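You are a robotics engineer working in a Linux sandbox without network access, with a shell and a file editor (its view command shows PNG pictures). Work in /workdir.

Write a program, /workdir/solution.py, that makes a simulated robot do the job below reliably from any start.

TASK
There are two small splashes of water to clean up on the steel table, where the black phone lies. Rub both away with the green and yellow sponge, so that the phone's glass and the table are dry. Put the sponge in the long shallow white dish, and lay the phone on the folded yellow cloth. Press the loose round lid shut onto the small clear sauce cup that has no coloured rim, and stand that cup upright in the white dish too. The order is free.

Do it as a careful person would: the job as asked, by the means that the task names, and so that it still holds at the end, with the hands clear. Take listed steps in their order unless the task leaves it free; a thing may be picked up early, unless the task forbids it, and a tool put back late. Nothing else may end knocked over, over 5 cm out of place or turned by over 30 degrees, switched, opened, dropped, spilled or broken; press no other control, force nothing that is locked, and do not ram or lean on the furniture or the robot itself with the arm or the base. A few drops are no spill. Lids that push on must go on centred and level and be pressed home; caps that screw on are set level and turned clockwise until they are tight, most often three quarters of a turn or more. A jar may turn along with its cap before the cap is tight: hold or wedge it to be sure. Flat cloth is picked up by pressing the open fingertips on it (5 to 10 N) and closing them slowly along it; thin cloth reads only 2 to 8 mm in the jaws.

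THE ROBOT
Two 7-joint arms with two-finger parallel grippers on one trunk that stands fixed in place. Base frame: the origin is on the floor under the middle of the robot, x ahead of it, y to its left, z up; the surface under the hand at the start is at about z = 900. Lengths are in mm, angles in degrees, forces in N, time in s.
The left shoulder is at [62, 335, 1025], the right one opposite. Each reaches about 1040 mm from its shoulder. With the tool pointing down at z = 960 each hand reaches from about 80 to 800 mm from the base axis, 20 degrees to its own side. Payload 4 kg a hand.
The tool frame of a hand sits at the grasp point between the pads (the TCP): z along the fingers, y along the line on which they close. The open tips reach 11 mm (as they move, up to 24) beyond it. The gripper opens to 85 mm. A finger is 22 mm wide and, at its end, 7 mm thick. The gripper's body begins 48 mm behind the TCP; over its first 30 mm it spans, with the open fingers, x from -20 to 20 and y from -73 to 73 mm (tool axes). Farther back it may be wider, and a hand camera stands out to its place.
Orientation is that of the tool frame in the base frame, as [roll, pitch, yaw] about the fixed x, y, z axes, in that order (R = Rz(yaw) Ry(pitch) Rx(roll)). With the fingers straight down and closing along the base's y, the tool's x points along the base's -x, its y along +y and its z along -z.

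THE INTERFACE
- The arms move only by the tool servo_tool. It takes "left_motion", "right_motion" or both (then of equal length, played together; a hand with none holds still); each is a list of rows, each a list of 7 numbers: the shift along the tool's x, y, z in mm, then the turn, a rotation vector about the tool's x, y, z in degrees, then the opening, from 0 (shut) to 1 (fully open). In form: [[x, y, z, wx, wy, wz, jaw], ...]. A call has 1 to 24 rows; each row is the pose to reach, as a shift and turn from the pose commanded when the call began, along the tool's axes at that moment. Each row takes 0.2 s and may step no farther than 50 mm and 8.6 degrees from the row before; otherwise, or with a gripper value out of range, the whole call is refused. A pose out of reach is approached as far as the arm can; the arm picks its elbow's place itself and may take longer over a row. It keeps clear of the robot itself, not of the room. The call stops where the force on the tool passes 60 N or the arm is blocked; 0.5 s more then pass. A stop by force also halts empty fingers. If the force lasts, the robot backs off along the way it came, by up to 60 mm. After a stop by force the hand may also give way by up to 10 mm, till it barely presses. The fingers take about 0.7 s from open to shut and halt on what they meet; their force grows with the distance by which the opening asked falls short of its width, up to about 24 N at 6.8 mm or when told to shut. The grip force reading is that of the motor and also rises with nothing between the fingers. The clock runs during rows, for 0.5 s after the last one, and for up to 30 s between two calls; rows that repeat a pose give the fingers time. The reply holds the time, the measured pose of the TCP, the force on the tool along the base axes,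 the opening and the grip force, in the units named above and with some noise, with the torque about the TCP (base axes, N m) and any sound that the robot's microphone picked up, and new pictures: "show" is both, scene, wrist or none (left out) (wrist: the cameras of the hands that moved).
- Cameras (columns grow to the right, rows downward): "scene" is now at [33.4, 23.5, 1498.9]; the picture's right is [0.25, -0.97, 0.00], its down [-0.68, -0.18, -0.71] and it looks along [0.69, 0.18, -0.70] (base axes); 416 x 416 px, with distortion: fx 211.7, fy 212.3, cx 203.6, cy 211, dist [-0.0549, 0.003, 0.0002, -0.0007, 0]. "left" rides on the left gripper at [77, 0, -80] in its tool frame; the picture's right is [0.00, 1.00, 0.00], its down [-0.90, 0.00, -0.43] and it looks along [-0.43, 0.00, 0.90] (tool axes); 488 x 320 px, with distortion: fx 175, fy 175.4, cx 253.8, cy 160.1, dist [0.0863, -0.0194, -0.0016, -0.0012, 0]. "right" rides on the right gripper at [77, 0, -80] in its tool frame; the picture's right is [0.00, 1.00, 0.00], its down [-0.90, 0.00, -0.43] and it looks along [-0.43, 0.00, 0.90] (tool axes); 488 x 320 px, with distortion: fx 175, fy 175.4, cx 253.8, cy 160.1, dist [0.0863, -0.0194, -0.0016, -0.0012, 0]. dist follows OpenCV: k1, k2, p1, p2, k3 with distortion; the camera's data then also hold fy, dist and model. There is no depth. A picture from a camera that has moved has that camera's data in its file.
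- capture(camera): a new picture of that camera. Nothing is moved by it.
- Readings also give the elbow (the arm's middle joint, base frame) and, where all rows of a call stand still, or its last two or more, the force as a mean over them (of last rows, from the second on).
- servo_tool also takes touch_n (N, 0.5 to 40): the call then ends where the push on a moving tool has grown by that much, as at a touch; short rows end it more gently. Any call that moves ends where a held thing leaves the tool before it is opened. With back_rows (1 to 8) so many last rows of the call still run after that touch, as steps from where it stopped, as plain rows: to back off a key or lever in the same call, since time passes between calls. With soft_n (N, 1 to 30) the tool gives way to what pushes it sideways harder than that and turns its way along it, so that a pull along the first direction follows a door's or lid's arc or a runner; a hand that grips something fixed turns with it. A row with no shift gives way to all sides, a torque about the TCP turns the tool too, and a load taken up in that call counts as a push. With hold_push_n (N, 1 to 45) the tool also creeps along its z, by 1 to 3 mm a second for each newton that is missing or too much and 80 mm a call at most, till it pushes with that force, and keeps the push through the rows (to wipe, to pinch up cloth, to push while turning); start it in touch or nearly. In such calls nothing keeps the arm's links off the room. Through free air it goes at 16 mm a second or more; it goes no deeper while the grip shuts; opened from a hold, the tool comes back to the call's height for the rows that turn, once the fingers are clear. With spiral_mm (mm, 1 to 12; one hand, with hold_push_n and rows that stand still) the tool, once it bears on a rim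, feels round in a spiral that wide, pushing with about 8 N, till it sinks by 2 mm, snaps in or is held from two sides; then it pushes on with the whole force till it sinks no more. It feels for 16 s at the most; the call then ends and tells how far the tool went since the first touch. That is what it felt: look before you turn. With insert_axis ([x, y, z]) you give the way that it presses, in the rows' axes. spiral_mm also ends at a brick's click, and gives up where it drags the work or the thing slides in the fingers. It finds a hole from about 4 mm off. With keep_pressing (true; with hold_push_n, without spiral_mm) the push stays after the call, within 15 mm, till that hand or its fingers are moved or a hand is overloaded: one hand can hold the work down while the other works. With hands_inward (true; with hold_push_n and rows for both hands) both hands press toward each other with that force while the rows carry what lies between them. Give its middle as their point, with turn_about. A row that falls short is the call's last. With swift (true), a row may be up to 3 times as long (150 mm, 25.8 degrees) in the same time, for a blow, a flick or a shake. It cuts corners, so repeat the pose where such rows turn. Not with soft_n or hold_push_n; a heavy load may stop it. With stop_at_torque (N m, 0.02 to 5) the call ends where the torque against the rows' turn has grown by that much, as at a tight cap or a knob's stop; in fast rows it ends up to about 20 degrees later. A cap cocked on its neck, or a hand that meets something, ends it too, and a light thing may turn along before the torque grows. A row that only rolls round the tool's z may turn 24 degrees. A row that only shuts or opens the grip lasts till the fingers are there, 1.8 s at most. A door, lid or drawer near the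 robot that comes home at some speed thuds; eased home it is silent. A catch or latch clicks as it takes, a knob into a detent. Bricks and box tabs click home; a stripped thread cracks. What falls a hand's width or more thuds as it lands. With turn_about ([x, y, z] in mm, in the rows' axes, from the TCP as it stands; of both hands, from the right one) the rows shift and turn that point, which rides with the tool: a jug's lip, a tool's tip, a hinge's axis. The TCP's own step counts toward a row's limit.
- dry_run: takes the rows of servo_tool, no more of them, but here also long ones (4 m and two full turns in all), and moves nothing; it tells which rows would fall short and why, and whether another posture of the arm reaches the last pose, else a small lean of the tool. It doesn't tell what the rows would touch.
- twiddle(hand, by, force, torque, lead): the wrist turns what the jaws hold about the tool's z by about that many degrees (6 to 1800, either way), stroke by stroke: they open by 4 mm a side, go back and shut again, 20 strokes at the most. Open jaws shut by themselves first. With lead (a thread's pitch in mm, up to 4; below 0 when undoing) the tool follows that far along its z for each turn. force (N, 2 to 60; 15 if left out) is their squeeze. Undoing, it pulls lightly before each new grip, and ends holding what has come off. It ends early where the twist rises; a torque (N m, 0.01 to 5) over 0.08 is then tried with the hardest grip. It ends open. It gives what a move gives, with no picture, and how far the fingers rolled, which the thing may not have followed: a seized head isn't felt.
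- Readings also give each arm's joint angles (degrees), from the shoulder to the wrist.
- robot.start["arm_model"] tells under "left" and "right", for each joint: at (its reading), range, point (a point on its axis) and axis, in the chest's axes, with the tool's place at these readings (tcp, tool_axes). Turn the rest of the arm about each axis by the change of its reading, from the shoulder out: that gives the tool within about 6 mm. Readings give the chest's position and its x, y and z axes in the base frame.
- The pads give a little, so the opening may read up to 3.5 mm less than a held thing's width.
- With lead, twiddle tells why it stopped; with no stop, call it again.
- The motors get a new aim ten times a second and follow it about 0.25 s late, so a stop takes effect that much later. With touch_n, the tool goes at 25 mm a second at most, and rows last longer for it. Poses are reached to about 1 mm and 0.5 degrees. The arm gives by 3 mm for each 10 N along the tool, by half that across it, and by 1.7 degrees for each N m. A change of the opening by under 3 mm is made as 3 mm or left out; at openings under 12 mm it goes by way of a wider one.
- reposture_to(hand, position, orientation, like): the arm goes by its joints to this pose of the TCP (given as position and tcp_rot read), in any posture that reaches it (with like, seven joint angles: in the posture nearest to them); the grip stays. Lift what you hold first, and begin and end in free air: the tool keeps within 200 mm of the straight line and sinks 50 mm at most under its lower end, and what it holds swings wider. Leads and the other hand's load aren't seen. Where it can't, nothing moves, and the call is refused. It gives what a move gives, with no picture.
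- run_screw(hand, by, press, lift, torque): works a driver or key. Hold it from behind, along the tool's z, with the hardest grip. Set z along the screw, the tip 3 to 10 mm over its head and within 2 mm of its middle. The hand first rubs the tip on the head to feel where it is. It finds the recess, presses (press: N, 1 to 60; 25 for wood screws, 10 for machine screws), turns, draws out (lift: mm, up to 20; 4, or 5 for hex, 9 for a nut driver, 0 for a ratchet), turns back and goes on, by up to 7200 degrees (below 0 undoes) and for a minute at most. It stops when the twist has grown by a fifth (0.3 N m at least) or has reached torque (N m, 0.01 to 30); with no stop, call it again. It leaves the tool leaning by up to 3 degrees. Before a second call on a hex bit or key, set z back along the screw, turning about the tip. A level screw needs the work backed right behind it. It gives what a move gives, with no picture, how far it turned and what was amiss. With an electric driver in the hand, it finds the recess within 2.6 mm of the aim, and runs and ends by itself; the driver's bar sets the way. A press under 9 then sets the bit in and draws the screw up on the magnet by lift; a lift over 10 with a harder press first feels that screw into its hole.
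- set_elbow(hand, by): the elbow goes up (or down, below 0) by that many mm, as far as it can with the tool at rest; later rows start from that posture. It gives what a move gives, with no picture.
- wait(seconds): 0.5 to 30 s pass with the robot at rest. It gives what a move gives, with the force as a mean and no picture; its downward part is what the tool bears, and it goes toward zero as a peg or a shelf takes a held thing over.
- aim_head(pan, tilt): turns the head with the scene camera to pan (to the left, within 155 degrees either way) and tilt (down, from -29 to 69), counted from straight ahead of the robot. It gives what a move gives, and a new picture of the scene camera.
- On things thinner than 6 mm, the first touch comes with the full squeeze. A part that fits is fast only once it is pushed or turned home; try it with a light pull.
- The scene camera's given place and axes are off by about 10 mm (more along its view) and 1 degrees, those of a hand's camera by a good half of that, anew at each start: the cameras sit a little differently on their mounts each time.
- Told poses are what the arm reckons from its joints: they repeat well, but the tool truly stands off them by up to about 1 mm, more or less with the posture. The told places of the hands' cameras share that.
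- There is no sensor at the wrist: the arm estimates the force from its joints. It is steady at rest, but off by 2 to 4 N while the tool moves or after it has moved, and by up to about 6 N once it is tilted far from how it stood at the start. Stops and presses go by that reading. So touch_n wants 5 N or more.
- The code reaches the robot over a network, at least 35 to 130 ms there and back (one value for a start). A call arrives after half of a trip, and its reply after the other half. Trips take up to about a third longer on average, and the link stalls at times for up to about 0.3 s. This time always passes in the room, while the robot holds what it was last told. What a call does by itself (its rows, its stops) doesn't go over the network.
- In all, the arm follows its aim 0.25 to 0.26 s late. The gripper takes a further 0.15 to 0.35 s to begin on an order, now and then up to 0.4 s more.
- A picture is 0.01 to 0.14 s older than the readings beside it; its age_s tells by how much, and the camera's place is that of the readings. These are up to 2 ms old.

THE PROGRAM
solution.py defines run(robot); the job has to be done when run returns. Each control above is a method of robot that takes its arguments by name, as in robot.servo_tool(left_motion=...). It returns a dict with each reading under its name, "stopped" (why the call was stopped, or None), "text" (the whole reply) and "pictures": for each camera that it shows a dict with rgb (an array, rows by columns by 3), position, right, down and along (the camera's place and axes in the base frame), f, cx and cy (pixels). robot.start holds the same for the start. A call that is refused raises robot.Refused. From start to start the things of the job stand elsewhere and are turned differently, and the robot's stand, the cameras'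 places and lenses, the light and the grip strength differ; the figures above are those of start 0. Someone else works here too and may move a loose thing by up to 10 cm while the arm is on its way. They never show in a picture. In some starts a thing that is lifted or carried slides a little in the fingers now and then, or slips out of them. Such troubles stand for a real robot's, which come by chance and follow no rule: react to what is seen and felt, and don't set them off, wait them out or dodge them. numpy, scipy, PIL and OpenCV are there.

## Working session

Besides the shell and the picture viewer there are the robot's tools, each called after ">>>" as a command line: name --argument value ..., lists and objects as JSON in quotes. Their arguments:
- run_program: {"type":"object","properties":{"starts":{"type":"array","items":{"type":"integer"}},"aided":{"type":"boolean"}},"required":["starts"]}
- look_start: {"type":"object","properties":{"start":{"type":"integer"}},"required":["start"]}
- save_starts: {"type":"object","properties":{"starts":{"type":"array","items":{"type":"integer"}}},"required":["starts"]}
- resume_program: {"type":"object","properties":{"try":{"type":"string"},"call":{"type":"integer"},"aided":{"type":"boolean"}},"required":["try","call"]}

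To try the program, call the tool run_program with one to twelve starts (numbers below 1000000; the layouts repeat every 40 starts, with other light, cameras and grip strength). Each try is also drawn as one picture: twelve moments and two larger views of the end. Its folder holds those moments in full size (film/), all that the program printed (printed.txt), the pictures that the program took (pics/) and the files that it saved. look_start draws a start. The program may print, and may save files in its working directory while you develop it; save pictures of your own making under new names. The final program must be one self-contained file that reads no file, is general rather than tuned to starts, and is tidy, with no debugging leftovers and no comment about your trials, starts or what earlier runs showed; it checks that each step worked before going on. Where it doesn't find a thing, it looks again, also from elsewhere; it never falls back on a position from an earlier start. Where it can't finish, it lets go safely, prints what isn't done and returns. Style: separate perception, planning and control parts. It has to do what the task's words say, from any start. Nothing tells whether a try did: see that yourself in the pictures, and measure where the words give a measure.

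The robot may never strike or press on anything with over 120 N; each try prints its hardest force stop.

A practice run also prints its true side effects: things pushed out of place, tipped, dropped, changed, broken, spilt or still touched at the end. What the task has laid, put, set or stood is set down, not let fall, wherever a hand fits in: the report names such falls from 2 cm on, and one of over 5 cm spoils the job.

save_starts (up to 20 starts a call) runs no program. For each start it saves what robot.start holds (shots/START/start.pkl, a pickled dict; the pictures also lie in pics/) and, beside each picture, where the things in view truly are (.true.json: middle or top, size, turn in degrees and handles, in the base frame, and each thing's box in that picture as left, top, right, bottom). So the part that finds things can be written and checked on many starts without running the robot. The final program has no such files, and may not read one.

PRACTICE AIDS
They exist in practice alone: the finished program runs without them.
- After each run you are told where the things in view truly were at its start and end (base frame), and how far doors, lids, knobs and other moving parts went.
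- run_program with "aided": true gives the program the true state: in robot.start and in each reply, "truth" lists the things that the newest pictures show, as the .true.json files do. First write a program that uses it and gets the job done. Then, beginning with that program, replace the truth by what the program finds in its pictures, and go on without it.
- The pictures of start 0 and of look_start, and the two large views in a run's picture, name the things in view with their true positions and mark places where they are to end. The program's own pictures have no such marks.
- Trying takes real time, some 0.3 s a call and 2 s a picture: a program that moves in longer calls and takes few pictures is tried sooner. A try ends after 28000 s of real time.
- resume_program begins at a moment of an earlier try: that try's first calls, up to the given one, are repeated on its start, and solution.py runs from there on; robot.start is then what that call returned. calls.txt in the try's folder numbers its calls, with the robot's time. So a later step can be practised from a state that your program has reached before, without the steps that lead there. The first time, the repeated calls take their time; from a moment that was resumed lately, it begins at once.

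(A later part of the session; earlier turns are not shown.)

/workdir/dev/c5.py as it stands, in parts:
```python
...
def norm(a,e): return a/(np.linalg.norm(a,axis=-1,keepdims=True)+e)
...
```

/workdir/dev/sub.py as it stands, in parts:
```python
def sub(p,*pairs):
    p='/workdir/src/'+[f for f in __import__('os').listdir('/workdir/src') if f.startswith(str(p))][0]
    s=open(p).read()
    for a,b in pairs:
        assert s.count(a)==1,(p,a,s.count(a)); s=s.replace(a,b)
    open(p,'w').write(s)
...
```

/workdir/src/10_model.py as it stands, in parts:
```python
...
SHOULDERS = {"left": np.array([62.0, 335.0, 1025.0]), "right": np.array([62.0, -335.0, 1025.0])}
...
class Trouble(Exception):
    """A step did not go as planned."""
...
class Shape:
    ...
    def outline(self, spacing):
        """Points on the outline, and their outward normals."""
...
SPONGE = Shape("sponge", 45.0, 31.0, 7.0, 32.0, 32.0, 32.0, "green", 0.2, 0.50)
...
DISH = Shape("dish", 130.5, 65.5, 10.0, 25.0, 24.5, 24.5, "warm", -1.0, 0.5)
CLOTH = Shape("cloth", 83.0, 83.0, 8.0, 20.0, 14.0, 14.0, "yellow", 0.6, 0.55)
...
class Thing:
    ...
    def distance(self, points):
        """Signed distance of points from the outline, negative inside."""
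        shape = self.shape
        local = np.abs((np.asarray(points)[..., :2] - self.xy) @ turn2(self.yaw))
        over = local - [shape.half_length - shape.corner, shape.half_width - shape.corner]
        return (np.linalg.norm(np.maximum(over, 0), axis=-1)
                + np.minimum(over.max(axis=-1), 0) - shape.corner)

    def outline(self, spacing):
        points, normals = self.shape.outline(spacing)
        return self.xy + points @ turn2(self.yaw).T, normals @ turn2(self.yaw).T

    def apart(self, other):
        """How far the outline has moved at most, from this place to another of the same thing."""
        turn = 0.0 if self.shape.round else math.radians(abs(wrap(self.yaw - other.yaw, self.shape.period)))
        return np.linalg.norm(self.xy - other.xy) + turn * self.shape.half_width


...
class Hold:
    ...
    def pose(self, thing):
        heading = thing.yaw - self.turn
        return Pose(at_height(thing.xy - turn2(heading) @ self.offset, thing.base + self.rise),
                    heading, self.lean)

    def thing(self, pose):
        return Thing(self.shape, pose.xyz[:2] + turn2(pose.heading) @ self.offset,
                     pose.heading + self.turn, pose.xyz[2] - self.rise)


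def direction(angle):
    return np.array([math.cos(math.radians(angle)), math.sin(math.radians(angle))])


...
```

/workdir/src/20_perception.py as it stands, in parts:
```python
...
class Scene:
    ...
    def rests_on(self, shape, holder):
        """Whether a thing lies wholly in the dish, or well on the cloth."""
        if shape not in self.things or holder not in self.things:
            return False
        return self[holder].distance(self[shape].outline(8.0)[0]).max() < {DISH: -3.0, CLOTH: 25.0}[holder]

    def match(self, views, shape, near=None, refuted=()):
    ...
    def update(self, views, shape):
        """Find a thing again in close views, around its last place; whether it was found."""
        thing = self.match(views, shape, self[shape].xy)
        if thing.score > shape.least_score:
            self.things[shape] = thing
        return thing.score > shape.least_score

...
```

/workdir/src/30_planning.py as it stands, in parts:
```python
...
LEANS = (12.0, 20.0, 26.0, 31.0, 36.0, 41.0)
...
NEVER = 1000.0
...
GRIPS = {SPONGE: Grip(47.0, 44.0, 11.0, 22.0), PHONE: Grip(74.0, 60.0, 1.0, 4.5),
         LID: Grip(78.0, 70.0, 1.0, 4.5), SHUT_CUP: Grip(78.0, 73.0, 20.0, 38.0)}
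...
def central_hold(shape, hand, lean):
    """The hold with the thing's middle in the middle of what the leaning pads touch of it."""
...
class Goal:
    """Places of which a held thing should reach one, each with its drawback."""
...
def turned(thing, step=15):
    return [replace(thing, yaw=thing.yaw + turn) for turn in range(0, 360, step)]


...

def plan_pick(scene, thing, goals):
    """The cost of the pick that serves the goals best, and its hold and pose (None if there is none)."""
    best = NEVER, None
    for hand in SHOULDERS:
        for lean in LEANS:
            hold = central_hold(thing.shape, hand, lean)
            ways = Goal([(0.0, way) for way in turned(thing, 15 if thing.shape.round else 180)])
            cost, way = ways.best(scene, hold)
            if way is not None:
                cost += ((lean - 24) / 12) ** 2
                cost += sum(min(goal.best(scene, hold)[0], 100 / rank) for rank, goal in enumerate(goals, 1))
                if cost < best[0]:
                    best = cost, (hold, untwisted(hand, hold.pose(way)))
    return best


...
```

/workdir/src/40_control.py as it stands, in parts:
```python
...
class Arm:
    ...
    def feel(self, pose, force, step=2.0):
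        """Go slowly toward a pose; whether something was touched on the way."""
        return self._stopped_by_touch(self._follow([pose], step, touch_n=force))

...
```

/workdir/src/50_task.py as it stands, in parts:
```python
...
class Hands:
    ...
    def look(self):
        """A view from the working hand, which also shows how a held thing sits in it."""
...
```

```bash
cd /workdir; cat src/50_task.py; cat dev/hook.py dev/faults.py dev/build.sh
```

```text
# ======================================================================================
# The job
# ======================================================================================

STILL = {CUP: 2.0, DISH: 8.0, PHONE: 4.0, CLOTH: 18.0}  # two looks at a thing at rest agree so well
SEATED = 3.5        # a lid this near its place has the cup's rim inside its skirt
WIPES = 3           # a surface is rubbed at most so often
ROUNDS = 30


class Hands:
    """The skills that the job is made of.  One arm works while the other stands aside."""

    def __init__(self, robot):
        self.arms = {hand: Arm(robot, hand) for hand in SHOULDERS}
        self.scene = Scene()
        self.arm = self.hold = self.view = None
        self.surveys = 0
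        self.blocked = []  # places where something unknown was in the way

    def park(self, arm):
        arm.move(*plan_travel(arm.hand, arm.pose, parking(arm.hand)))

    def travel(self, hand, pose):
        if self.arm not in (None, self.arms[hand]):
            self.park(self.arm)
        self.arm = self.arms[hand]
        self.arm.move(*plan_travel(hand, self.arm.pose, pose))

    def look(self):
        """A view from the working hand, which also shows how a held thing sits in it."""
        self.view = self.arm.look(self.scene.mounts[self.arm.hand])
        if self.hold is not None:
            hold = see_hold(self.view, self.hold, self.arm.pose)
            if not self.still_holds() or (hold is None and self.hold.shape is SPONGE):
                raise Trouble(f"the {self.hold.shape.name} has slipped out")
            self.hold = hold or self.hold
        return self.view

    def views_from(self, hand, poses):
        views = []
        for pose in poses:
            self.travel(hand, pose)
            views.append(self.look())
        return views

    def survey_views(self):
        self.surveys += 1
        self.blocked.clear()
        return [view for hand in ("left", "right")
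                for view in self.views_from(hand, plan_survey(hand, self.surveys))]

    def close_views(self, thing):
        return self.views_from(*plan_views(self.scene, thing))

    def inspect(self, shape):
        """Look closely at a thing, from up to three sides; whether it was found."""
        hand, poses = plan_views(self.scene, self.scene[shape])
        return any(self.scene.update(self.views_from(hand, [pose]), shape) for pose in poses)

    def find_again(self, shape):
        if not (self.scene.update([self.look()], shape) or self.inspect(shape)):
            raise Trouble(f"the {shape.name} is not where it was")
        return self.scene[shape]

    def stays(self, shape, tolerance):
        """Look from here; whether a thing shows where it was last seen."""
        before = self.scene[shape]
        return self.scene.update([self.look()], shape) and self.scene[shape].apart(before) < tolerance

    def held(self):
        return self.hold.thing(self.arm.pose)

    def pick(self, shape, goals):
        """Take a thing with the hand and the lean that suit its goals, and lift it."""
        hold, pose = self.line_up(shape, goals)
        arm, grip, thing = self.arm, GRIPS[shape], self.scene[shape]
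        self.reach_down(pose, shape)
        if self.scene.update([self.look()], shape) and self.scene[shape].apart(thing) > 10:
            raise Trouble(f"the {shape.name} is no longer between the fingers")
        arm.grip(grip.squeeze)
        if abs(arm.opening - grip.width) > 4:
            raise Trouble(f"the fingers closed to {arm.opening} mm on the {shape.name}")
        self.hold = hold
        del self.scene.things[shape]
        self.lift(carry_level(self.scene, thing, thing))
        self.look()
        return thing

    def line_up(self, shape, goals):
        """Bring a hand over a thing until two looks from there confirm the planned hold."""
        for attempt in range(6):
            thing = self.scene[shape]
            _, plan = plan_pick(self.scene, thing, goals)
            if (plan is None or (attempt < 2 and props(self.scene, thing))) and self.pull_free(shape, goals):
                continue
            if plan is None:
                break
            hold, pose = plan
            self.travel(hold.hand, pose.backed(HOVER))
            seen = self.find_again(shape)
            if seen.apart(thing) < 8 and self.arm.hand == hold.hand:
                turn = 0.0 if shape.round else wrap(seen.yaw - pose.heading, 180)
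                pose = hold.pose(replace(seen, yaw=pose.heading + turn))
                self.arm.move(pose.backed(HOVER - 25))
                if self.stays(shape, 4.0):
                    return hold, pose
        raise Trouble(f"no hand gets a hold on the {shape.name}")

    def reach_down(self, pose, shape):
        if self.arm.feel(pose.backed(8), 8.0, step=5.0) or self.arm.feel(pose, 8.0):
            raise Trouble(f"the fingers met something on their way to the {shape.name}")

    def pull_free(self, shape, goals):
        """Slide a thing into reach, or off what it lies partly on; whether there was a way to."""
        thing = self.scene[shape]
        plan = plan_pull(self.scene, thing, goals)
        if plan is None:
            return False
        hand, pose, pull = plan
        self.travel(hand, pose.backed(HOVER + 20))
        arm, heading = self.arm, at_height(direction(pose.heading), 0.0)
        if not self.scene.has_moved([self.look()], shape):
            arm.grip(HOOK)
            arm.move(pose.backed(HOVER - 25))
            self.reach_down(pose, shape)
            end = pose.shifted(at_height(pull, 0.0) - HOOK_GAP * heading)
            arm.move(end, step=10.0)
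            arm.move(end.shifted(8 * heading), end.shifted(HOVER * UP), step=15.0)
            arm.grip(FULL_OPENING)
            self.scene.things[shape] = replace(thing, xy=thing.xy + pull)
        self.inspect(shape)
        return True

    def lift(self, level):
        rise = level - self.held().base
        if rise > 3:
            pose = replace(self.arm.pose, lean=self.hold.lean).shifted(rise * UP)
            self.arm.move(within_reach(self.hold.hand, pose), step=10.0)

    def carry(self, place):
        """Bring the held thing over a place, as low as the things on the way allow."""
        level = max(carry_level(self.scene, self.held(), place), place.base + 12)
        self.lift(level)
        over = untwisted(self.hold.hand, self.hold.pose(replace(place, base=level)))
        self.arm.move(over.shifted(max(0.0, self.held().base - level) * UP), over, step=24.0)

    def lookouts(self, target, place):
        """Carry the held thing to spots near a place that bring a target into view, and look."""
        for spot in plan_lookouts(self.scene, self.hold, self.view, target, place):
            self.carry(spot)
            yield self.look()

    def bring(self, target, make_goal):
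        """Carry the held thing over the best place that a target offers; None if out of reach."""
        place, settled = make_goal().best(self.scene, self.hold)[1], False
        for _ in range(8):
            if place is None:
                return None
            before = self.scene[target]
            if settled:
                self.carry(place)
                if not self.scene.has_moved([self.look()], target):
                    self.carry(place)
                    return place
            if not any(self.scene.update([view], target) for view in self.lookouts(before, place)):
                break
            settled = self.scene[target].apart(before) < STILL[target]
            place = make_goal().best(self.scene, self.hold)[1]
        raise Trouble(f"the {target.name} is not where it was")

    def lower(self, place, spare):
        """Lower the held thing on to a place; how far over it the touch came."""
        pose = untwisted(self.hold.hand, self.hold.pose(place))
        if not (self.arm.feel(pose.shifted(10 * UP), 6.0, step=5.0)
                or self.arm.feel(pose.shifted(-spare * UP), 5.0, step=1.2)):
            raise Trouble(f"the {place.shape.name} met nothing to rest on")
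        return self.held().base - place.base

    def release(self):
        thing = self.held()
        self.arm.grip(FULL_OPENING)
        self.hold = None
        self.scene.things[thing.shape] = replace(thing, base=self.scene.level(thing.shape, thing.xy))
        self.arm.move(self.arm.pose.backed(HOVER), step=12.0)

    def set_down(self, place):
        if self.lower(place, 12.0) > 12:
            self.blocked.append(place)
            raise Trouble(f"the {place.shape.name} came to rest too high")
        self.release()
        self.find_again(place.shape)

    def set_aside(self):
        """Put the held thing on a free spot of the table, where either hand can take it."""
        place = onto_table(self.scene, self.held(), self.blocked).best(self.scene, self.hold)[1]
        if place is None:
            raise Trouble(f"there is no free spot for the {self.hold.shape.name}")
        self.carry(place)
        self.set_down(place)

    def deliver(self, target, make_goal):
        """Set the held thing down on its target, or aside for the other hand if that is too far."""
        place = self.bring(target, make_goal)
        if place is None:
            self.set_aside()
        else:
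            self.set_down(place)

    def still_holds(self):
        """Whether the hand has its thing yet; the soft sponge can't be told by the opening."""
        return (self.hold is not None and not self.arm.lost_hold
                and (self.arm.gripping or self.hold.shape is SPONGE))

    def let_go(self):
        """Free the working hand after trouble, without letting anything fall."""
        arm = self.arm
        for _ in range(3):
            if self.still_holds():
                succeeds(self.set_aside, arm.robot)
        if self.still_holds() and arm.force[2] < 3:
            arm.feel(arm.pose.shifted((TABLE - arm.pose.xyz[2]) * UP), 5.0)
        self.hold = None
        if arm is not None and arm.asked < FULL_OPENING:
            arm.grip(FULL_OPENING)
        if arm is not None and arm.pose.xyz[2] < TABLE + HOVER:
            arm.move(arm.pose.backed(HOVER), step=12.0)


class Job(Hands):
    """The steps of the job, each chosen from what the scene shows to be still undone."""

    def __init__(self, robot):
        super().__init__(robot)
        self.wet = [PHONE, SPLASH]
        self.wipes = dict.fromkeys(self.wet, 0)
        self.lid_fast = self.checked = False

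    def undone(self):
        """What is still to do, in words, with the step that does it."""
        scene = self.scene
        steps = [("the lid is not on the cup", self.shut_cup, SHUT_CUP not in scene.things),
                 ("the cup is not in the dish", self.stow_cup, not scene.rests_on(SHUT_CUP, DISH)),
                 ("the water is not wiped up", self.wipe_up, bool(self.wet)),
                 ("the sponge is not in the dish", self.wipe_up, not scene.rests_on(SPONGE, DISH)),
                 ("the phone is not on the cloth", self.stow_phone, not scene.rests_on(PHONE, CLOTH)),
                 ("the result is not checked", self.check, not self.checked)]
        return [(words, step) for words, step, to_do in steps if to_do]

    def begin(self):
        for arm in self.arms.values():
            arm.move(replace(arm.pose, xyz=at_height(arm.pose.xyz[:2], 1200.0)), parking(arm.hand))
        self.take_stock()

    def take_stock(self):
        """Free the hand, survey the table and check the faint things from close by."""
        self.let_go()
        scene, views = self.scene, self.survey_views()
        if SPLASH in scene.things:
            scene.later_survey(views)
        else:
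            scene.first_survey(views)
        if SHUT_CUP in scene.things:
            self.confirm(views, SHUT_CUP)
        elif CUP not in props(scene, scene[LID]):
            self.confirm(views, LID)
            self.confirm(views, CUP)
        if SPLASH not in scene.things:
            self.confirm_splash(views)
        self.checked = False

    def confirm(self, views, shape):
        """Inspect a thing, and try the next likeliest places if it isn't there."""
        refuted = []
        for _ in range(4):
            if self.inspect(shape):
                return
            refuted.append(self.scene[shape])
            self.scene.things[shape] = self.scene.match(views, shape, refuted=refuted)
        del self.scene.things[shape]
        if props(self.scene, refuted[0]):  # a tilted thing does not show its outline well
            self.scene.things[shape] = refuted[0]

    def confirm_splash(self, views):
        scene, refuted = self.scene, []
        for _ in range(4):
            splash = find_splash(views, scene.solids() + refuted, scene.table)
            close = self.close_views(splash)
            seen = find_splash(close, scene.solids(), scene.table, near=splash.xy)
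            if seen.score > SPLASH.least_score:
                scene.things[SPLASH] = seen
                scene.table.add([seen])
                return
            refuted.append(splash)
        raise Trouble("the splash on the table was not found")

    def shut_cup(self):
        self.lid_fast = False
        self.pick(LID, [onto_cup(self.scene)])
        self.fit_lid()

    def fit_lid(self):
        """Set the held lid on the cup, work it over the rim if need be, and press it home."""
        place = self.bring(CUP, lambda: onto_cup(self.scene))
        if place is None:
            self.set_aside()
            return
        arm = self.arm
        arm.snapped = False
        if self.lower(place, 5.0) > 10:
            raise Trouble("the lid met something over the cup")
        for force in (6.0, 10.0, 14.0):
            if not arm.snapped and self.held().base > place.base + SEATED:
                arm.press(force, 6.0)
                arm.nudge([at_height(2.5 * direction(angle), 0.0) for angle in range(0, 721, 45)] + [0 * UP])
        seated = self.held().base < place.base + SEATED
        if seated:
            arm.press(20.0, 5.0)
        arm.ease_off()
        if not (seated or arm.snapped):
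            raise Trouble("the lid did not sit down level on the cup")
        self.hold = replace(self.hold, shape=SHUT_CUP, rise=self.hold.rise + LID_SEAT)
        del self.scene.things[CUP]
        self.release()
        if not arm.snapped:
            self.press_lid()
        self.lid_fast = arm.snapped

    def press_lid(self):
        """Press on the middle of the lid with the shut fingertips."""
        arm, cup = self.arm, self.find_again(SHUT_CUP)
        pose = fingertips_on(cup, arm.hand, arm.pose)
        self.travel(arm.hand, pose.shifted(40 * UP))
        arm.grip(0.0)
        if arm.feel(pose.shifted(10 * UP), 6.0, step=5.0) or arm.feel(pose.shifted(-10 * UP), 5.0, step=1.2):
            arm.press(25.0, 8.0)
            arm.ease_off()
        arm.move(pose.shifted(50 * UP), step=12.0)
        arm.grip(FULL_OPENING)

    def stow_cup(self):
        """Take the cup by its lid, which also tries whether that is fast, and stand it in the dish."""
        cup = replace(self.pick(SHUT_CUP, [into_dish(self.scene, SHUT_CUP)]), shape=CUP)
        if not self.lid_fast:
            view = next(self.lookouts(cup, self.held()))
            if match_near([view], cup, 30.0, 2.0).score > CUP.least_score + 0.1:
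                self.scene.things[CUP] = cup
                self.hold = replace(self.hold, shape=LID, rise=self.hold.rise - GRIPS[SHUT_CUP].tips)
                self.set_aside()
                return
        self.deliver(DISH, lambda: into_dish(self.scene, SHUT_CUP))

    def wipe_up(self):
        scene = self.scene
        self.pick(SPONGE, [onto_water(scene, scene[shape]) for shape in self.wet] + [into_dish(scene, SPONGE)])
        for shape in list(self.wet):
            if self.rub_phone() if shape is PHONE else self.rub_table():
                self.wet.remove(shape)
                self.wipes[shape] += 1
        if self.wet:
            self.set_aside()
        else:
            self.deliver(DISH, lambda: into_dish(scene, SPONGE))

    def rub(self, place, ease, along, across):
        """Press the sponge on a place, ease off by so much, and rub round in an ellipse."""
        self.lower(place, 12.0)
        self.arm.nudge([ease * UP])
        angles = np.arange(1, 25) * 30.0
        sizes = np.minimum(1, np.minimum(angles, angles[::-1] - 30) / 120)
        for _ in range(2):
            self.arm.nudge([at_height(size * direction(angle) @ [along, across], 0.0)
                            for angle, size in zip(angles, sizes)])
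        self.lift(carry_level(self.scene, place, place))
        self.look()

    def rub_table(self):
        for along, across in ((20, 20), (25, STROKE), (STROKE, 12)):
            place = onto_water(self.scene, self.scene[SPLASH]).best(self.scene, self.hold)[1]
            if place is None:
                return False
            self.carry(place)
            self.rub(place, 0.0, along * direction(place.yaw), across * direction(place.yaw + 90))
        return True

    def rub_phone(self):
        for _ in range(2):
            place = self.bring(PHONE, lambda: onto_water(self.scene, self.scene[PHONE]))
            if place is None:
                return False
            yaw = self.scene[PHONE].yaw
            self.rub(place, 4.0, 32 * direction(yaw), 10 * direction(yaw + 90))
        return True

    def check_dry(self, shape):
        views = self.close_views(self.scene[shape])
        if shape is PHONE and not self.scene.update(views, PHONE):
            raise Trouble("the phone is not where it was")
        if wetness(views, self.scene[shape], self.scene.solids()) > 1:
            if self.wipes[shape] < WIPES:
                self.wet.append(shape)
            else:
                print(f"Not done: the {shape.name} still looks wet after rubbing.")

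    def stow_phone(self):
        for shape in (SPLASH, PHONE):
            self.check_dry(shape)
        if not self.wet:
            self.pick(PHONE, [onto_cloth(self.scene)])
            self.deliver(CLOTH, lambda: onto_cloth(self.scene))

    def check(self):
        for shape in (CLOTH, PHONE, DISH, SHUT_CUP, SPONGE):
            self.find_again(shape)
        self.checked = True

    def finish(self):
        if self.hold is not None or self.arm.asked < FULL_OPENING:
            self.let_go()
        self.park(self.arm)


def succeeds(step, robot):
    try:
        step()
    except (Trouble, robot.Refused) as trouble:
        print(f"Trouble: {trouble}.")
        return False
    return True


def run(robot):
    job = Job(robot)
    going_well = succeeds(job.begin, robot)
    for _ in range(ROUNDS):
        if going_well and not job.undone():
            break
        going_well = succeeds(job.undone()[0][1] if going_well else job.take_stock, robot)
    succeeds(job.finish, robot)
    for words, _ in job.undone():
        print(f"Not done: {words}.")


# ---------------- development hook (not part of the final file) ----------------
import pickle, traceback, sys, time as _time
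np.set_printoptions(suppress=True, linewidth=200, precision=1)
_EXTRA_WET = False
_LOG = []; _TXT = open('trace.txt', 'w'); _TRUTH = {}
_NAMES = {'sponge':'sponge','phone':'mobile phone','dish':'ladle rest','lid':'sauce cup lid','cup':'sauce cup','cloth':'folded cleaning cloth','shut cup':'sauce cup lid'}
_state = {'n': 0, 't': 0, 'ctx': []}
def _say(*a):
    print(f"{_state['n']:3d} {_state['t']:6.1f}", '  ' * len(_state['ctx']), *a, file=_TXT, flush=True)
def _desc(th):
    if th is None: return 'None'
    s = f"{th.shape.name} {th.xy} yaw {th.yaw:.0f} base {th.base:.1f} s={th.score:.2f}"
    t = _TRUTH.get(_NAMES.get(th.shape.name))
    if t: s += f" err {th.xy - t['centre'][:2]} z {t['centre'][2]} tilt {t.get('tilt')}"
    return s
class _Robot:
    def __init__(s, r): s.r = r; s.start = r.start; s.Refused = r.Refused
    def __getattr__(s, name):
        def call(**kw):
            rep = getattr(s.r, name)(**kw); _state['n'] += 1
            if rep.get('time') is not None: _state['t'] = rep['time']
            for t in rep.get('truth', []) or []:
                if 'centre' in t:
                    o = _TRUTH.get(t['name'])
                    if o and np.linalg.norm(np.array(o['centre']) - t['centre']) > 3 and t['name'] in _NAMES.values():
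                        _say('   truth moved', t['name'], o['centre'], '->', t['centre'], t.get('tilt', ''))
                    _TRUTH[t['name']] = t
            s.last = rep
            if name == 'servo_tool':
                h = 'left' if 'left_motion' in kw else 'right'
                ex = [l for l in rep['text'].split('\n') if l and not l.startswith(('left', 'right', 'chest', 'head', 'time'))]
                if ex or rep['stopped'] or 'touch_n' in kw or _state['ctx'][-1:] in (['fit_lid'], ['rub'], ['press_lid'], ['pull_free']):
                    _say('.', h[0], np.array(rep[h + '_position']), 'F', np.array(rep[h + '_force']), 'w', rep[h + '_opening'], rep['stopped'] or '', [e[:150] for e in ex if not e.lower().startswith('stopped')] or '')
            return rep
        return call
_JOB = []
_init = Job.__init__
def _init2(self, robot): _init(self, robot); _JOB.append(self)
Job.__init__ = _init2
def _HOLD():
    h = _JOB[0].hold
    return h and (h.shape.name, h.hand, h.lean, h.offset, h.rise, h.turn)
def _THINGS(): return {t.shape.name: (t.xy, t.yaw, t.base) for t in _JOB[0].scene.things.values()}
_look = Arm.look
def _logged_look(self, mount):
    v = _look(self, mount); rep = self.robot.last
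    pic = dict(rep['pictures'][self.hand]); del pic['rgb']
    _LOG.append(dict(n=_state['n'], hand=self.hand, pic=pic, pose=(self.pose.xyz, self.pose.heading, self.pose.lean), tool=self.tool, opening=self.opening, mount=mount, ctx=list(_state['ctx']), hold=_HOLD(), things=_THINGS(), truth=dict(_TRUTH)))
    return v
Arm.look = _logged_look
def _wrap(owner, name, show=None):
    f = owner[name] if isinstance(owner, dict) else getattr(owner, name, None)
    if f is None: return
    def g(*a, **k):
        if show is None: _say(name, *[x.name if isinstance(x, Shape) else _desc(x) if isinstance(x, Thing) else '' for x in a[1:]])
        _state['ctx'].append(name)
        try: r = f(*a, **k)
        except Exception as e:
            if not getattr(e, 'told', 0): _say('!!', repr(e)); e.told = 1
            raise
        finally: _state['ctx'].pop()
        if show: _say(name, '->', show(r, *a))
        return r
    if isinstance(owner, dict): owner[name] = g
    else: setattr(owner, name, g)
for _n in 'take_stock confirm_splash shut_cup fit_lid press_lid stow_cup wipe_up rub rub_table rub_phone check_dry stow_phone check pick pull_free bring set_aside set_down let_go inspect'.split(): _wrap(Job, _n)
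_wrap(Job, 'lower', lambda r, *a: r if r is None else round(r, 1))
_wrap(Scene, 'match', lambda r, *a: _desc(r))
_wrap(Scene, 'first_survey', lambda r, s, v: f"{s.mounts} " + ' | '.join(_desc(t) for t in s.things.values()))
_wrap(globals(), 'see_hold', lambda r, v, h, p: r and f"off {r.offset} turn {r.turn:.1f} w {v.opening} " + _desc(r.thing(p)))
_wrap(globals(), 'wetness', lambda r, v, s, o: f'{s.shape.name} {r:.2f}')
_wrap(Job, 'line_up', lambda r, *a: f"{r[0].hand} lean {r[0].lean} heading {r[1].heading:.0f} stretch {np.linalg.norm(wrist(r[0].hand, r[1])):.0f}")
_wrap(globals(), 'find_splash', lambda r, *a: _desc(r))
_wrap(Scene, 'has_moved', lambda r, *a: r)
if _EXTRA_WET:
    _cs = Job.confirm_splash
    def _cs2(self, views):
        _cs(self, views); _state['ctx'].append('wetphone'); v = self.close_views(self.scene[PHONE]); self.scene.update(v, PHONE); wetness(v, self.scene[PHONE], []); _state['ctx'].pop()
    Job.confirm_splash = _cs2
_FAULTS = {}
#FAULTS
_F = {}
_carry = Hands.carry
def _carry2(self, place):
    f = _F.get(self.hold.shape.name)
    if f:
        f[0] -= 1
        if f[0] == 0:
            level = max(carry_level(self.scene, self.held(), place), place.base + 12); self.lift(level)
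            over = untwisted(self.hold.hand, self.hold.pose(replace(place, base=level))); a = self.arm
            mid = a.pose.toward(over, f[1]); mid = mid.shifted(at_height(f[2] if len(f) > 2 else (0, 0), 0.0)); a.move(mid, step=24.0)
            keep = a.asked; a.grip(FULL_OPENING); a.move(a.pose.shifted(25 * UP)); a.grip(keep); a.lost_hold = True
            _say('FAULT dropped'); raise Trouble('injected drop')
    return _carry(self, place)
Hands.carry = _carry2
_read0 = Arm._read
def _read2(self, reply):
    _read0(self, reply)
    if _F.get('deaf'): self.snapped = False
Arm._read = _read2
_press0 = Arm.press
def _press2(self, force, depth):
    if _F.get('weak') and _state['ctx'][-1:] == ['fit_lid']: force = min(force, 5.0)
    return _press0(self, force, depth)
Arm.press = _press2
_run = run
def run(robot):
    t0 = _time.process_time()
    for t in robot.start.get('truth', []) or []:
        if t['name'] == 'sponge' and 'centre' in t: _F.update(_FAULTS.get(tuple(round(c) for c in t['centre'][:2]), {}))
    _say('faults', _F)
    try: _run(_Robot(robot))
    except Exception: _say(traceback.format_exc()); print('CRASH', traceback.format_exc()[-400:])
    _say('end, cpu', round(_time.process_time() - t0))
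    pickle.dump(_LOG, open('log.pkl', 'wb'))
_FAULTS = {(456,-1): {'lid':[2,1.0], 'phone':[2,0.7]},   # 39
 (540,-10): {'lid':[2,0.87], 'phone':[2,0.25]},  # 33
 (433,-24): {'lid':[2,0.68], 'phone':[2,0.25]},  # 32
 (435,3): {'lid':[2,0.95], 'sponge':[2,1.0]},  # 29
}
#!/bin/bash
cd /workdir; cat src/*.py > solution.py
[ "$1" = final ] || sed '/^#FAULTS/r dev/faults.py' dev/hook.py >> solution.py
python -c "import ast;ast.parse(open('solution.py').read())"; wc -l solution.py
```

```bash
cd /workdir; ls runs | tail -8; cat dev/tr.sh dev/ctx.sh; grep -n '!!\|FAULT' runs/025_start32/trace.txt; echo; grep -n '!!\|FAULT' runs/025_start33/trace.txt; echo; grep -n '!!\|FAULT' runs/025_start29/trace.txt | head -20
```

```text
024_start0
024_start32
024_start33
024_start39
025_start29
025_start32
025_start33
025_start39
#!/bin/bash
# tr.sh rundir [from] [to]
sed -e 's/stopped in row [0-9]* ([a-z]* hand): the force on the tool changed by as much as was asked.*as the tool got/TOUCH/' -e 's/  */ /g' /workdir/runs/$1/trace.txt | awk -v a=${2:-0} -v b=${3:-9999} '($1+0>=a && $1+0<=b)' | cut -c1-${4:-170}
#!/bin/bash
# ctx.sh run before after : the trace around each trouble
for n in $(grep '!!' /workdir/runs/$1/trace.txt | awk '{print $1}'); do /workdir/dev/tr.sh $1 $((n-${2:-8})) $((n+${3:-1})) 135; echo ---; done
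36: 52  114.5        FAULT dropped
37: 52  114.5        !! Trouble('injected drop')
241:226  431.4      !! Trouble('the right arm did not arrive (stopped in row 8 (right hand): the held thing left the tool; the commanded pose is now the measured one)')
270:280  534.3      FAULT dropped
271:280  534.3      !! Trouble('injected drop')
297:328  628.1      !! Trouble('the right arm did not arrive (stopped in row 4 (right hand): the held thing left the tool; the commanded pose is now the measured one)')

36: 52  109.1        FAULT dropped
37: 52  109.1        !! Trouble('injected drop')
57: 84  188.4      !! Trouble('the fingers met something on their way to the shut cup')
77:115  261.4      !! Trouble('the fingers met something on their way to the shut cup')
96:146  335.7      !! Trouble('the fingers met something on their way to the shut cup')
116:177  403.6      !! Trouble('the fingers met something on their way to the shut cup')
137:208  477.2      !! Trouble('the fingers met something on their way to the shut cup')
156:239  547.4      !! Trouble('the fingers met something on their way to the shut cup')
389:434  894.7      FAULT dropped
390:434  894.7      !! Trouble('injected drop')

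36: 52  109.4        FAULT dropped
37: 52  109.4        !! Trouble('injected drop')
163:167  291.5        FAULT dropped
164:167  291.5        !! Trouble('injected drop')
184:201  376.6      !! Trouble('the sponge is no longer between the fingers')
206:239  462.7      !! Trouble('the sponge is no longer between the fingers')
226:273  545.5      !! Trouble('the sponge is no longer between the fingers')
246:307  625.8      !! Trouble('the sponge is no longer between the fingers')
266:341  700.4      !! Trouble('the sponge is no longer between the fingers')
293:389  786.5      !! Trouble('the sponge is no longer between the fingers')
313:423  867.7      !! Trouble('the sponge is no longer between the fingers')
333:457  948.5      !! Trouble('the sponge is no longer between the fingers')
353:491 1030.2      !! Trouble('the sponge is no longer between the fingers')
373:525 1113.5      !! Trouble('the sponge is no longer between the fingers')
393:559 1196.2      !! Trouble('the sponge is no longer between the fingers')
413:593 1274.8      !! Trouble('the sponge is no longer between the fingers')
```

```bash
cd /workdir; dev/tr.sh 025_start32 205 232 150; echo ......; dev/tr.sh 025_start32 310 330 150; echo ....; dev/tr.sh 025_start33 50 90 150; echo; dev/tr.sh 025_start33 239 300 150 | head -70
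```

```text
209 411.1 wetness -> splash 0.46
209 411.1 check_dry phone
215 418.1 match -> phone [ 750.8 -194.8] yaw 26 base 900.0 s=0.94 err [ 0.8 -0.8] z 904.0 tilt 0
215 418.1 wetness -> phone 0.30
215 418.1 pick phone 
217 420.0 match -> phone [ 750.4 -194.7] yaw 26 base 900.0 s=0.95 err [ 0.4 -0.7] z 904.0 tilt 0
219 421.4 match -> phone [ 750.5 -194.7] yaw 26 base 900.0 s=0.95 err [ 0.5 -0.7] z 904.0 tilt 0
219 421.4 line_up -> right lean 26.0 heading 26 stretch 598
220 424.0 . r [ 748.6 -195.6 925.6] F [ 1.1 0.7 -2.2] w 85.3 
221 425.4 . r [ 750.8 -195.1 918.3] F [ 1.4 1.2 -3.3] w 85.3 
222 425.4 match -> phone [ 750.9 -194.7] yaw 26 base 900.0 s=0.95 err [ 0.9 -0.7] z 904.0 tilt 0
224 428.6 truth moved mobile phone [750.0, -195.0, 904.0] -> [751.0, -194.0, 939.0] 0
225 428.6 see_hold -> off [ 0.4 -0.9] turn 0.1 w 73.9 phone [ 751.6 -194.7] yaw 26 base 934.4 s=1.00 err [ 0.6 -0.7] z 939.0 tilt 0
225 428.6 bring cloth 
226 431.4 truth moved mobile phone [751.0, -194.0, 939.0] -> [668.0, -37.0, 904.0] 0
226 431.4 . r [667.6 -37.2 954. ] F [ 2. -0.6 -0.3] w 60.3 stopped in row 8 (right hand): the held thing left the tool; the commanded pose is now the 
226 431.4 !! Trouble('the right arm did not arrive (stopped in row 8 (right hand): the held thing left the tool; the commanded pose is now the measure
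226 431.4 take_stock
226 431.4 let_go
......
313 610.3 wetness -> splash 0.34
313 610.3 check_dry phone
319 617.2 match -> phone [668.2 -37.2] yaw 34 base 900.0 s=0.94 err [ 1.2 -0.2] z 904.0 tilt 0
319 617.2 wetness -> phone 0.30
319 617.2 pick phone 
321 619.3 match -> phone [668.2 -36.9] yaw 34 base 900.0 s=0.95 err [1.2 0.1] z 904.0 tilt 0
323 620.6 match -> phone [668. -37.2] yaw 34 base 900.0 s=0.95 err [ 1. -0.2] z 904.0 tilt 0
323 620.6 line_up -> right lean 26.0 heading 34 stretch 569
324 623.3 . r [665.8 -38.6 924.8] F [ 0.9 0.1 -0.1] w 85.3 
325 624.7 . r [669. -36.7 918.9] F [ 0.7 -0.5 0.8] w 85.3 
326 624.7 match -> phone [668. -37.2] yaw 34 base 900.0 s=0.93 err [ 1. -0.2] z 904.0 tilt 0
328 628.1 . r [669.5 -36.5 954.1] F [-0.4 0.4 -0.7] w 60.3 stopped in row 4 (right hand): the held thing left the tool; the commanded pose is now the 
328 628.1 !! Trouble('the right arm did not arrive (stopped in row 4 (right hand): the held thing left the tool; the commanded pose is now the measure
328 628.1 take_stock
328 628.1 let_go
....
 50 106.2 truth moved sauce cup lid [655.0, -77.0, 953.0] -> [657.0, -79.0, 941.0] 12
 52 109.1 FAULT dropped
 52 109.1 !! Trouble('injected drop')
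 52 109.1 take_stock
 52 109.1 let_go
 75 146.4 match -> cloth [748.8 138.5] yaw 22 base 900.0 s=0.92 err [-6.2 -3.5] z 910.0 tilt 0
 75 146.4 match -> dish [522.7 221.4] yaw 78 base 900.0 s=0.84 err [-1.3 0.4] z 912.0 tilt 0
 75 146.4 match -> sponge [538.6 -9.5] yaw 90 base 900.0 s=0.89 err [-1.4 0.5] z 916.0 tilt None
 75 146.4 match -> phone [ 798.7 -193.3] yaw 26 base 900.0 s=0.86 err [-1.3 0.7] z 904.0 tilt 0
 75 146.4 match -> shut cup [655.8 -76.8] yaw 0 base 900.0 s=0.71 err [-1.2 2.2] z 941.0 tilt 12
 75 146.4 match -> lid [654.4 -73.5] yaw 0 base 900.0 s=0.49 err [-2.6 5.5] z 941.0 tilt 12
 75 146.4 match -> cup [657.7 -81.2] yaw 0 base 900.0 s=0.45 err [ 2.7 -20.2] z 920.0 tilt 0
 75 146.4 inspect shut cup
 77 173.7 match -> shut cup [655.8 -76.5] yaw 0 base 900.0 s=0.76 err [-1.2 2.5] z 941.0 tilt 12
 77 173.7 stow_cup
 77 173.7 pick shut cup 
 81 184.8 match -> shut cup [655.5 -77.2] yaw 0 base 900.0 s=0.74 err [-1.5 1.8] z 941.0 tilt 12
 83 185.8 match -> shut cup [655.3 -76.9] yaw 0 base 900.0 s=0.68 err [-1.7 2.1] z 941.0 tilt 12
 83 185.8 line_up -> left lean 26.0 heading -30 stretch 618
 84 188.4 truth moved sauce cup [655.0, -61.0, 920.0] -> [659.0, -56.0, 920.0] 0
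 84 188.4 truth moved sauce cup lid [657.0, -79.0, 941.0] -> [659.0, -74.0, 941.0] 12
 84 188.4 . l [653.2 -74.1 951.1] F [-1.4 -0.2 -2.2] w 85.0 TOUCH 
 84 188.4 !! Trouble('the fingers met something on their way to the shut cup')
 84 188.4 take_stock
 84 188.4 let_go

239 547.4 truth moved sauce cup [664.0, -60.0, 920.0] -> [666.0, -55.0, 920.0] 0
239 547.4 . l [657.8 -73.9 951.5] F [-1.7 -0.4 -1.7] w 85.0 TOUCH 
239 547.4 !! Trouble('the fingers met something on their way to the shut cup')
239 547.4 take_stock
239 547.4 let_go
261 579.4 match -> cloth [748.6 139.4] yaw 21 base 900.0 s=0.92 err [-6.4 -2.6] z 910.0 tilt 0
261 579.4 match -> dish [522.8 221.7] yaw 78 base 900.0 s=0.84 err [-1.2 0.7] z 912.0 tilt 0
261 579.4 match -> sponge [539.2 -9.6] yaw 90 base 900.0 s=0.89 err [-0.8 0.4] z 916.0 tilt None
261 579.4 match -> phone [ 798.9 -193.5] yaw 26 base 900.0 s=0.87 err [-1.1 0.5] z 904.0 tilt 0
261 579.4 match -> shut cup [662.1 -79. ] yaw -0 base 900.0 s=0.68 err [-0.9 1. ] z 940.0 tilt 15
261 579.4 match -> lid [663.9 -67.6] yaw 0 base 900.0 s=0.43 err [ 0.9 12.4] z 940.0 tilt 15
261 579.4 match -> cup [661.7 -83.4] yaw 0 base 900.0 s=0.47 err [ -4.3 -28.4] z 920.0 tilt 0
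261 579.4 inspect shut cup
263 609.5 match -> shut cup [663. -78.1] yaw -0 base 900.0 s=0.76 err [0. 1.9] z 940.0 tilt 15
263 609.5 stow_cup
263 609.5 pick shut cup 
267 621.1 match -> shut cup [661.3 -79. ] yaw 0 base 900.0 s=0.70 err [-1.7 1. ] z 940.0 tilt 15
269 622.1 match -> shut cup [662.9 -77.6] yaw 0 base 900.0 s=0.67 err [-0.1 2.4] z 940.0 tilt 15
269 622.1 line_up -> left lean 26.0 heading -30 stretch 624
270 624.4 . l [658.8 -77.8 943. ] F [-1.3 0.4 -1.4] w 85.0 
271 625.8 truth moved sauce cup [667.0, -54.0, 920.0] -> [670.0, -52.0, 920.0] 0
271 625.8 truth moved sauce cup lid [664.0, -79.0, 940.0] -> [667.0, -77.0, 940.0] 14
271 625.8 . l [662. -79. 936.7] F [-2. -0.6 -1.1] w 85.0 
272 625.8 match -> shut cup [666.2 -76.1] yaw -0 base 900.0 s=0.69 err [-0.8 0.9] z 940.0 tilt 14
273 628.1 truth moved sauce cup [670.0, -52.0, 920.0] -> [669.0, -55.0, 920.0] 0
273 628.1 truth moved sauce cup lid [667.0, -77.0, 940.0] -> [665.0, -81.0, 939.0] 15
274 629.5 truth moved sauce cup lid [665.0, -81.0, 939.0] -> [664.0, -81.0, 974.0] 15
275 629.5 see_hold -> off [2.9 0.1] turn 0.0 w 77.2 shut cup [663.5 -80.8] yaw -30 base 934.6 s=1.00 err [-0.5 0.2] z 973.0 tilt 15
276 631.0 truth moved sauce cup lid [664.0, -81.0, 973.0] -> [665.0, 9.0, 975.0] 15
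277 631.0 see_hold -> off [3. 0.6] turn 0.0 w 77.2 shut cup [664.3 9.8] yaw -30 base 936.0 s=1.00 err [-0.7 0.8] z 975.0 tilt 15
277 631.0 set_aside
278 634.8 truth moved sauce cup lid [665.0, 9.0, 975.0] -> [521.0, -272.0, 966.0] 15
278 634.8 set_down lid [ 520. -270.] yaw 330 base 900.0 s=1.00 err [-1. 2.] z 966.0 tilt 15
279 637.0 truth moved sauce cup lid [521.0, -272.0, 966.0] -> [520.0, -270.0, 929.0] 15
279 637.0 . l [ 517.2 -268.2 926.6] F [-0.2 -0.6 -1.9] w 77.2 
280 640.0 truth moved sauce cup lid [520.0, -270.0, 929.0] -> [521.0, -271.0, 920.0] 15
280 640.0 . l [ 517.6 -268.7 917.5] F [-0.8 0.1 -0.7] w 77.2 TOUCH 
280 640.0 lower -> 1.0
281 641.4 truth moved sauce cup lid [521.0, -271.0, 920.0] -> [520.0, -268.0, 905.0] 0
283 643.2 match -> lid [ 518.6 -267.2] yaw -0 base 900.0 s=0.76 err [-1.4 0.8] z 905.0 tilt 0
283 643.2 shut_cup
283 643.2 pick lid 
287 654.3 match -> lid [ 518.7 -266.9] yaw -0 base 900.0 s=0.73 err [-1.3 1.1] z 905.0 tilt 0
289 656.0 match -> lid [ 518.3 -266.8] yaw 0 base 900.0 s=0.65 err [-1.7 1.2] z 905.0 tilt 0
289 656.0 line_up -> right lean 20.0 heading -30 stretch 427
290 658.5 . r [ 517.9 -267.3 924.6] F [-1.2 1.3 -0.5] w 85.0 
291 659.9 . r [ 520.8 -267.1 917.8] F [-2.2 1.7 -1.6] w 85.0 
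292 659.9 match -> lid [ 518.4 -266.7] yaw 0 base 900.0 s=0.67 err [-1.6 1.3] z 905.0 tilt 0
294 662.8 truth moved sauce cup lid [520.0, -267.0, 905.0] -> [520.0, -267.0, 939.0] 0
295 662.8 see_hold -> off [-1.8 -0.2] turn 0.0 w 77.6 lid [ 518.6 -265.8] yaw -30 base 934.7 s=1.00 err [-1.4 1.2] z 939.0 tilt 0
295 662.8 fit_lid
295 662.8 bring cup 
296 663.9 truth moved sauce cup lid [520.0, -267.0, 939.0] -> [520.0, -267.0, 953.0] 0
297 666.5 truth moved sauce cup lid [520.0, -267.0, 953.0] -> [619.0, -156.0, 953.0] 0
298 666.5 see_hold -> off [ 0.4 -0.7] turn 0.0 w 77.6 lid [ 620.6 -154.7] yaw 30 base 949.2 s=1.00 err [0.6 1.3] z 953.0 tilt 0
298 666.5 match -> cup [668.5 -53.4] yaw -0 base 900.0 s=0.65 err [-0.5 0.6] z 920.0 tilt 0
299 667.8 truth moved sauce cup lid [620.0, -156.0, 953.0] -> [622.0, -132.0, 953.0] 0
300 667.8 see_hold -> off [ 0.1 -0.5] turn 0.0 w 77.6 lid [ 623. -131.7] yaw 30 base 949.0 s=1.00 err [1. 0.3] z 953.0 tilt 0
300 667.8 match -> cup [668. -53.7] yaw 0 base 900.0 s=0.71 err [-1. 0.3] z 920.0 tilt 0
```

```bash
cd /workdir; dev/tr.sh 025_start29 167 205 150
```

```text
167 291.5 FAULT dropped
167 291.5 !! Trouble('injected drop')
167 291.5 take_stock
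167 291.5 let_go
190 329.6 match -> cloth [698.6 152.9] yaw 45 base 900.0 s=0.93 err [-0.4 -2.1] z 910.0 tilt 0
190 329.6 match -> dish [437.8 221.7] yaw 91 base 900.0 s=0.83 err [0.8 0.7] z 912.0 tilt 0
190 329.6 match -> sponge [ 750.7 -198. ] yaw 14 base 900.0 s=0.83 err [ 4.7 -1. ] z 925.0 tilt None
190 329.6 match -> phone [288.5 281.9] yaw 1 base 900.0 s=0.53 err [-461.5 475.9] z 904.0 tilt 0
190 329.6 match -> shut cup [438.1 280.4] yaw 0 base 904.0 s=0.59 err [ 1.1 -0.6] z 942.0 tilt 0
190 329.6 match -> lid [439.5 275. ] yaw -0 base 904.0 s=0.49 err [ 2.5 -6. ] z 942.0 tilt 0
190 329.6 match -> cup [437.5 281.6] yaw -0 base 904.0 s=0.54 err [0.5 0.6] z 924.0 tilt 0
190 329.6 inspect shut cup
193 363.5 match -> shut cup [438.4 279.7] yaw -0 base 904.0 s=0.73 err [ 1.4 -1.3] z 942.0 tilt 0
193 363.5 wipe_up
193 363.5 pick sponge 
196 371.6 match -> sponge [ 750.2 -195.5] yaw 14 base 900.0 s=0.62 err [4.2 1.5] z 925.0 tilt None
198 372.8 match -> sponge [ 750.4 -194.6] yaw 15 base 900.0 s=0.62 err [4.4 2.4] z 925.0 tilt None
198 372.8 line_up -> right lean 26.0 heading 14 stretch 591
199 375.2 . r [ 740.3 -197.7 941.7] F [-1.3 -1. 0.5] w 85.2 
200 376.6 . r [ 744.1 -197.4 934.3] F [-1.2 -0.7 0. ] w 85.2 
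201 376.6 match -> sponge [ 727.1 -211.5] yaw 104 base 900.0 s=0.58 err [-18.9 -14.5] z 925.0 tilt None
201 376.6 !! Trouble('the sponge is no longer between the fingers')
201 376.6 take_stock
201 376.6 let_go
```

```bash
cd /workdir; cat dev/sub.py; python - <<'E'
import sys; sys.path.insert(0,'dev')
from sub import *
sub('20', ('''        """Whether a thing lies wholly in the dish, or well on the cloth."""
        if shape not in self.things or holder not in self.things:
            return False
        return self[holder].distance(self[shape].outline(8.0)[0]).max() < {DISH: -3.0, CLOTH: 25.0}[holder]
''','''        """Whether a thing lies wholly in the dish, or about on the middle of the cloth."""
        if shape not in self.things or holder not in self.things:
            return False
        if holder is CLOTH:
            return np.linalg.norm(self[shape].xy - self[CLOTH].xy) < 0.4 * CLOTH.half_width
        return self[holder].distance(self[shape].outline(8.0)[0]).max() < -3
'''))
sub('30', ('''def plan_pick(scene, thing, goals):
    """The cost of the pick that serves the goals best, and its hold and pose (None if there is none)."""
    best = NEVER, None
    for hand in SHOULDERS:
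        for lean in LEANS:
            hold = central_hold(thing.shape, hand, lean)
            ways = Goal([(0.0, way) for way in turned(thing, 15 if thing.shape.round else 180)])
            cost, way''','''def plan_pick(scene, thing, goals, bumps=()):
    """The cost of the pick that serves the goals best, and its hold and pose (None if there is none).

    It keeps away from the headings at which the fingers have bumped into something.
    """
    ways = Goal([(sum(5 * direction(way.yaw - heading)[0] ** 2 for heading in bumps), way)
                 for way in turned(thing, 15 if thing.shape.round else 180)])
    best = NEVER, None
    for hand in SHOULDERS:
        for lean in LEANS:
            hold = central_hold(thing.shape, hand, lean)
            cost, way'''))
sub('50', ('''        self.blocked = []  # places where something unknown was in the way
''','''        self.blocked = []  # places where something unknown was in the way
        self.bumps = {shape: [] for shape in GRIPS}  # headings at which the fingers met something
'''),
('''        if self.scene.update([self.look()], shape) and self.scene[shape].apart(thing) > 10:
            raise Trouble(f"the {shape.name} is no longer between the fingers")
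''','''        # From so near the sponge's outline is out of sight; it is checked once it is lifted.
        if shape is not SPONGE and self.scene.update([self.look()], shape):
            if self.scene[shape].apart(thing) > 10:
                raise Trouble(f"the {shape.name} is no longer between the fingers")
'''),
('''            _, plan = plan_pick(self.scene, thing, goals)
''','''            _, plan = plan_pick(self.scene, thing, goals, self.bumps[shape])
'''),
('''self.arm.feel(pose, 8.0):
            raise''','''self.arm.feel(pose, 8.0):
            self.bumps[shape].append(pose.heading)
            raise'''),
('''        self.hold = hold
        del self.scene''','''        self.hold, self.bumps[shape] = hold, []
        del self.scene'''))
E
dev/build.sh
```

```text
def sub(p,*pairs):
    p='/workdir/src/'+[f for f in __import__('os').listdir('/workdir/src') if f.startswith(str(p))][0]
    s=open(p).read()
    for a,b in pairs:
        assert s.count(a)==1,(p,a,s.count(a)); s=s.replace(a,b)
    open(p,'w').write(s)
def between(p,a,b,new):
    p='/workdir/src/'+[f for f in __import__('os').listdir('/workdir/src') if f.startswith(str(p))][0]
    s=open(p).read(); i=s.index(a); j=s.index(b,i+1) if b else len(s)
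    open(p,'w').write(s[:i]+new+s[j:])
1707 solution.py
```

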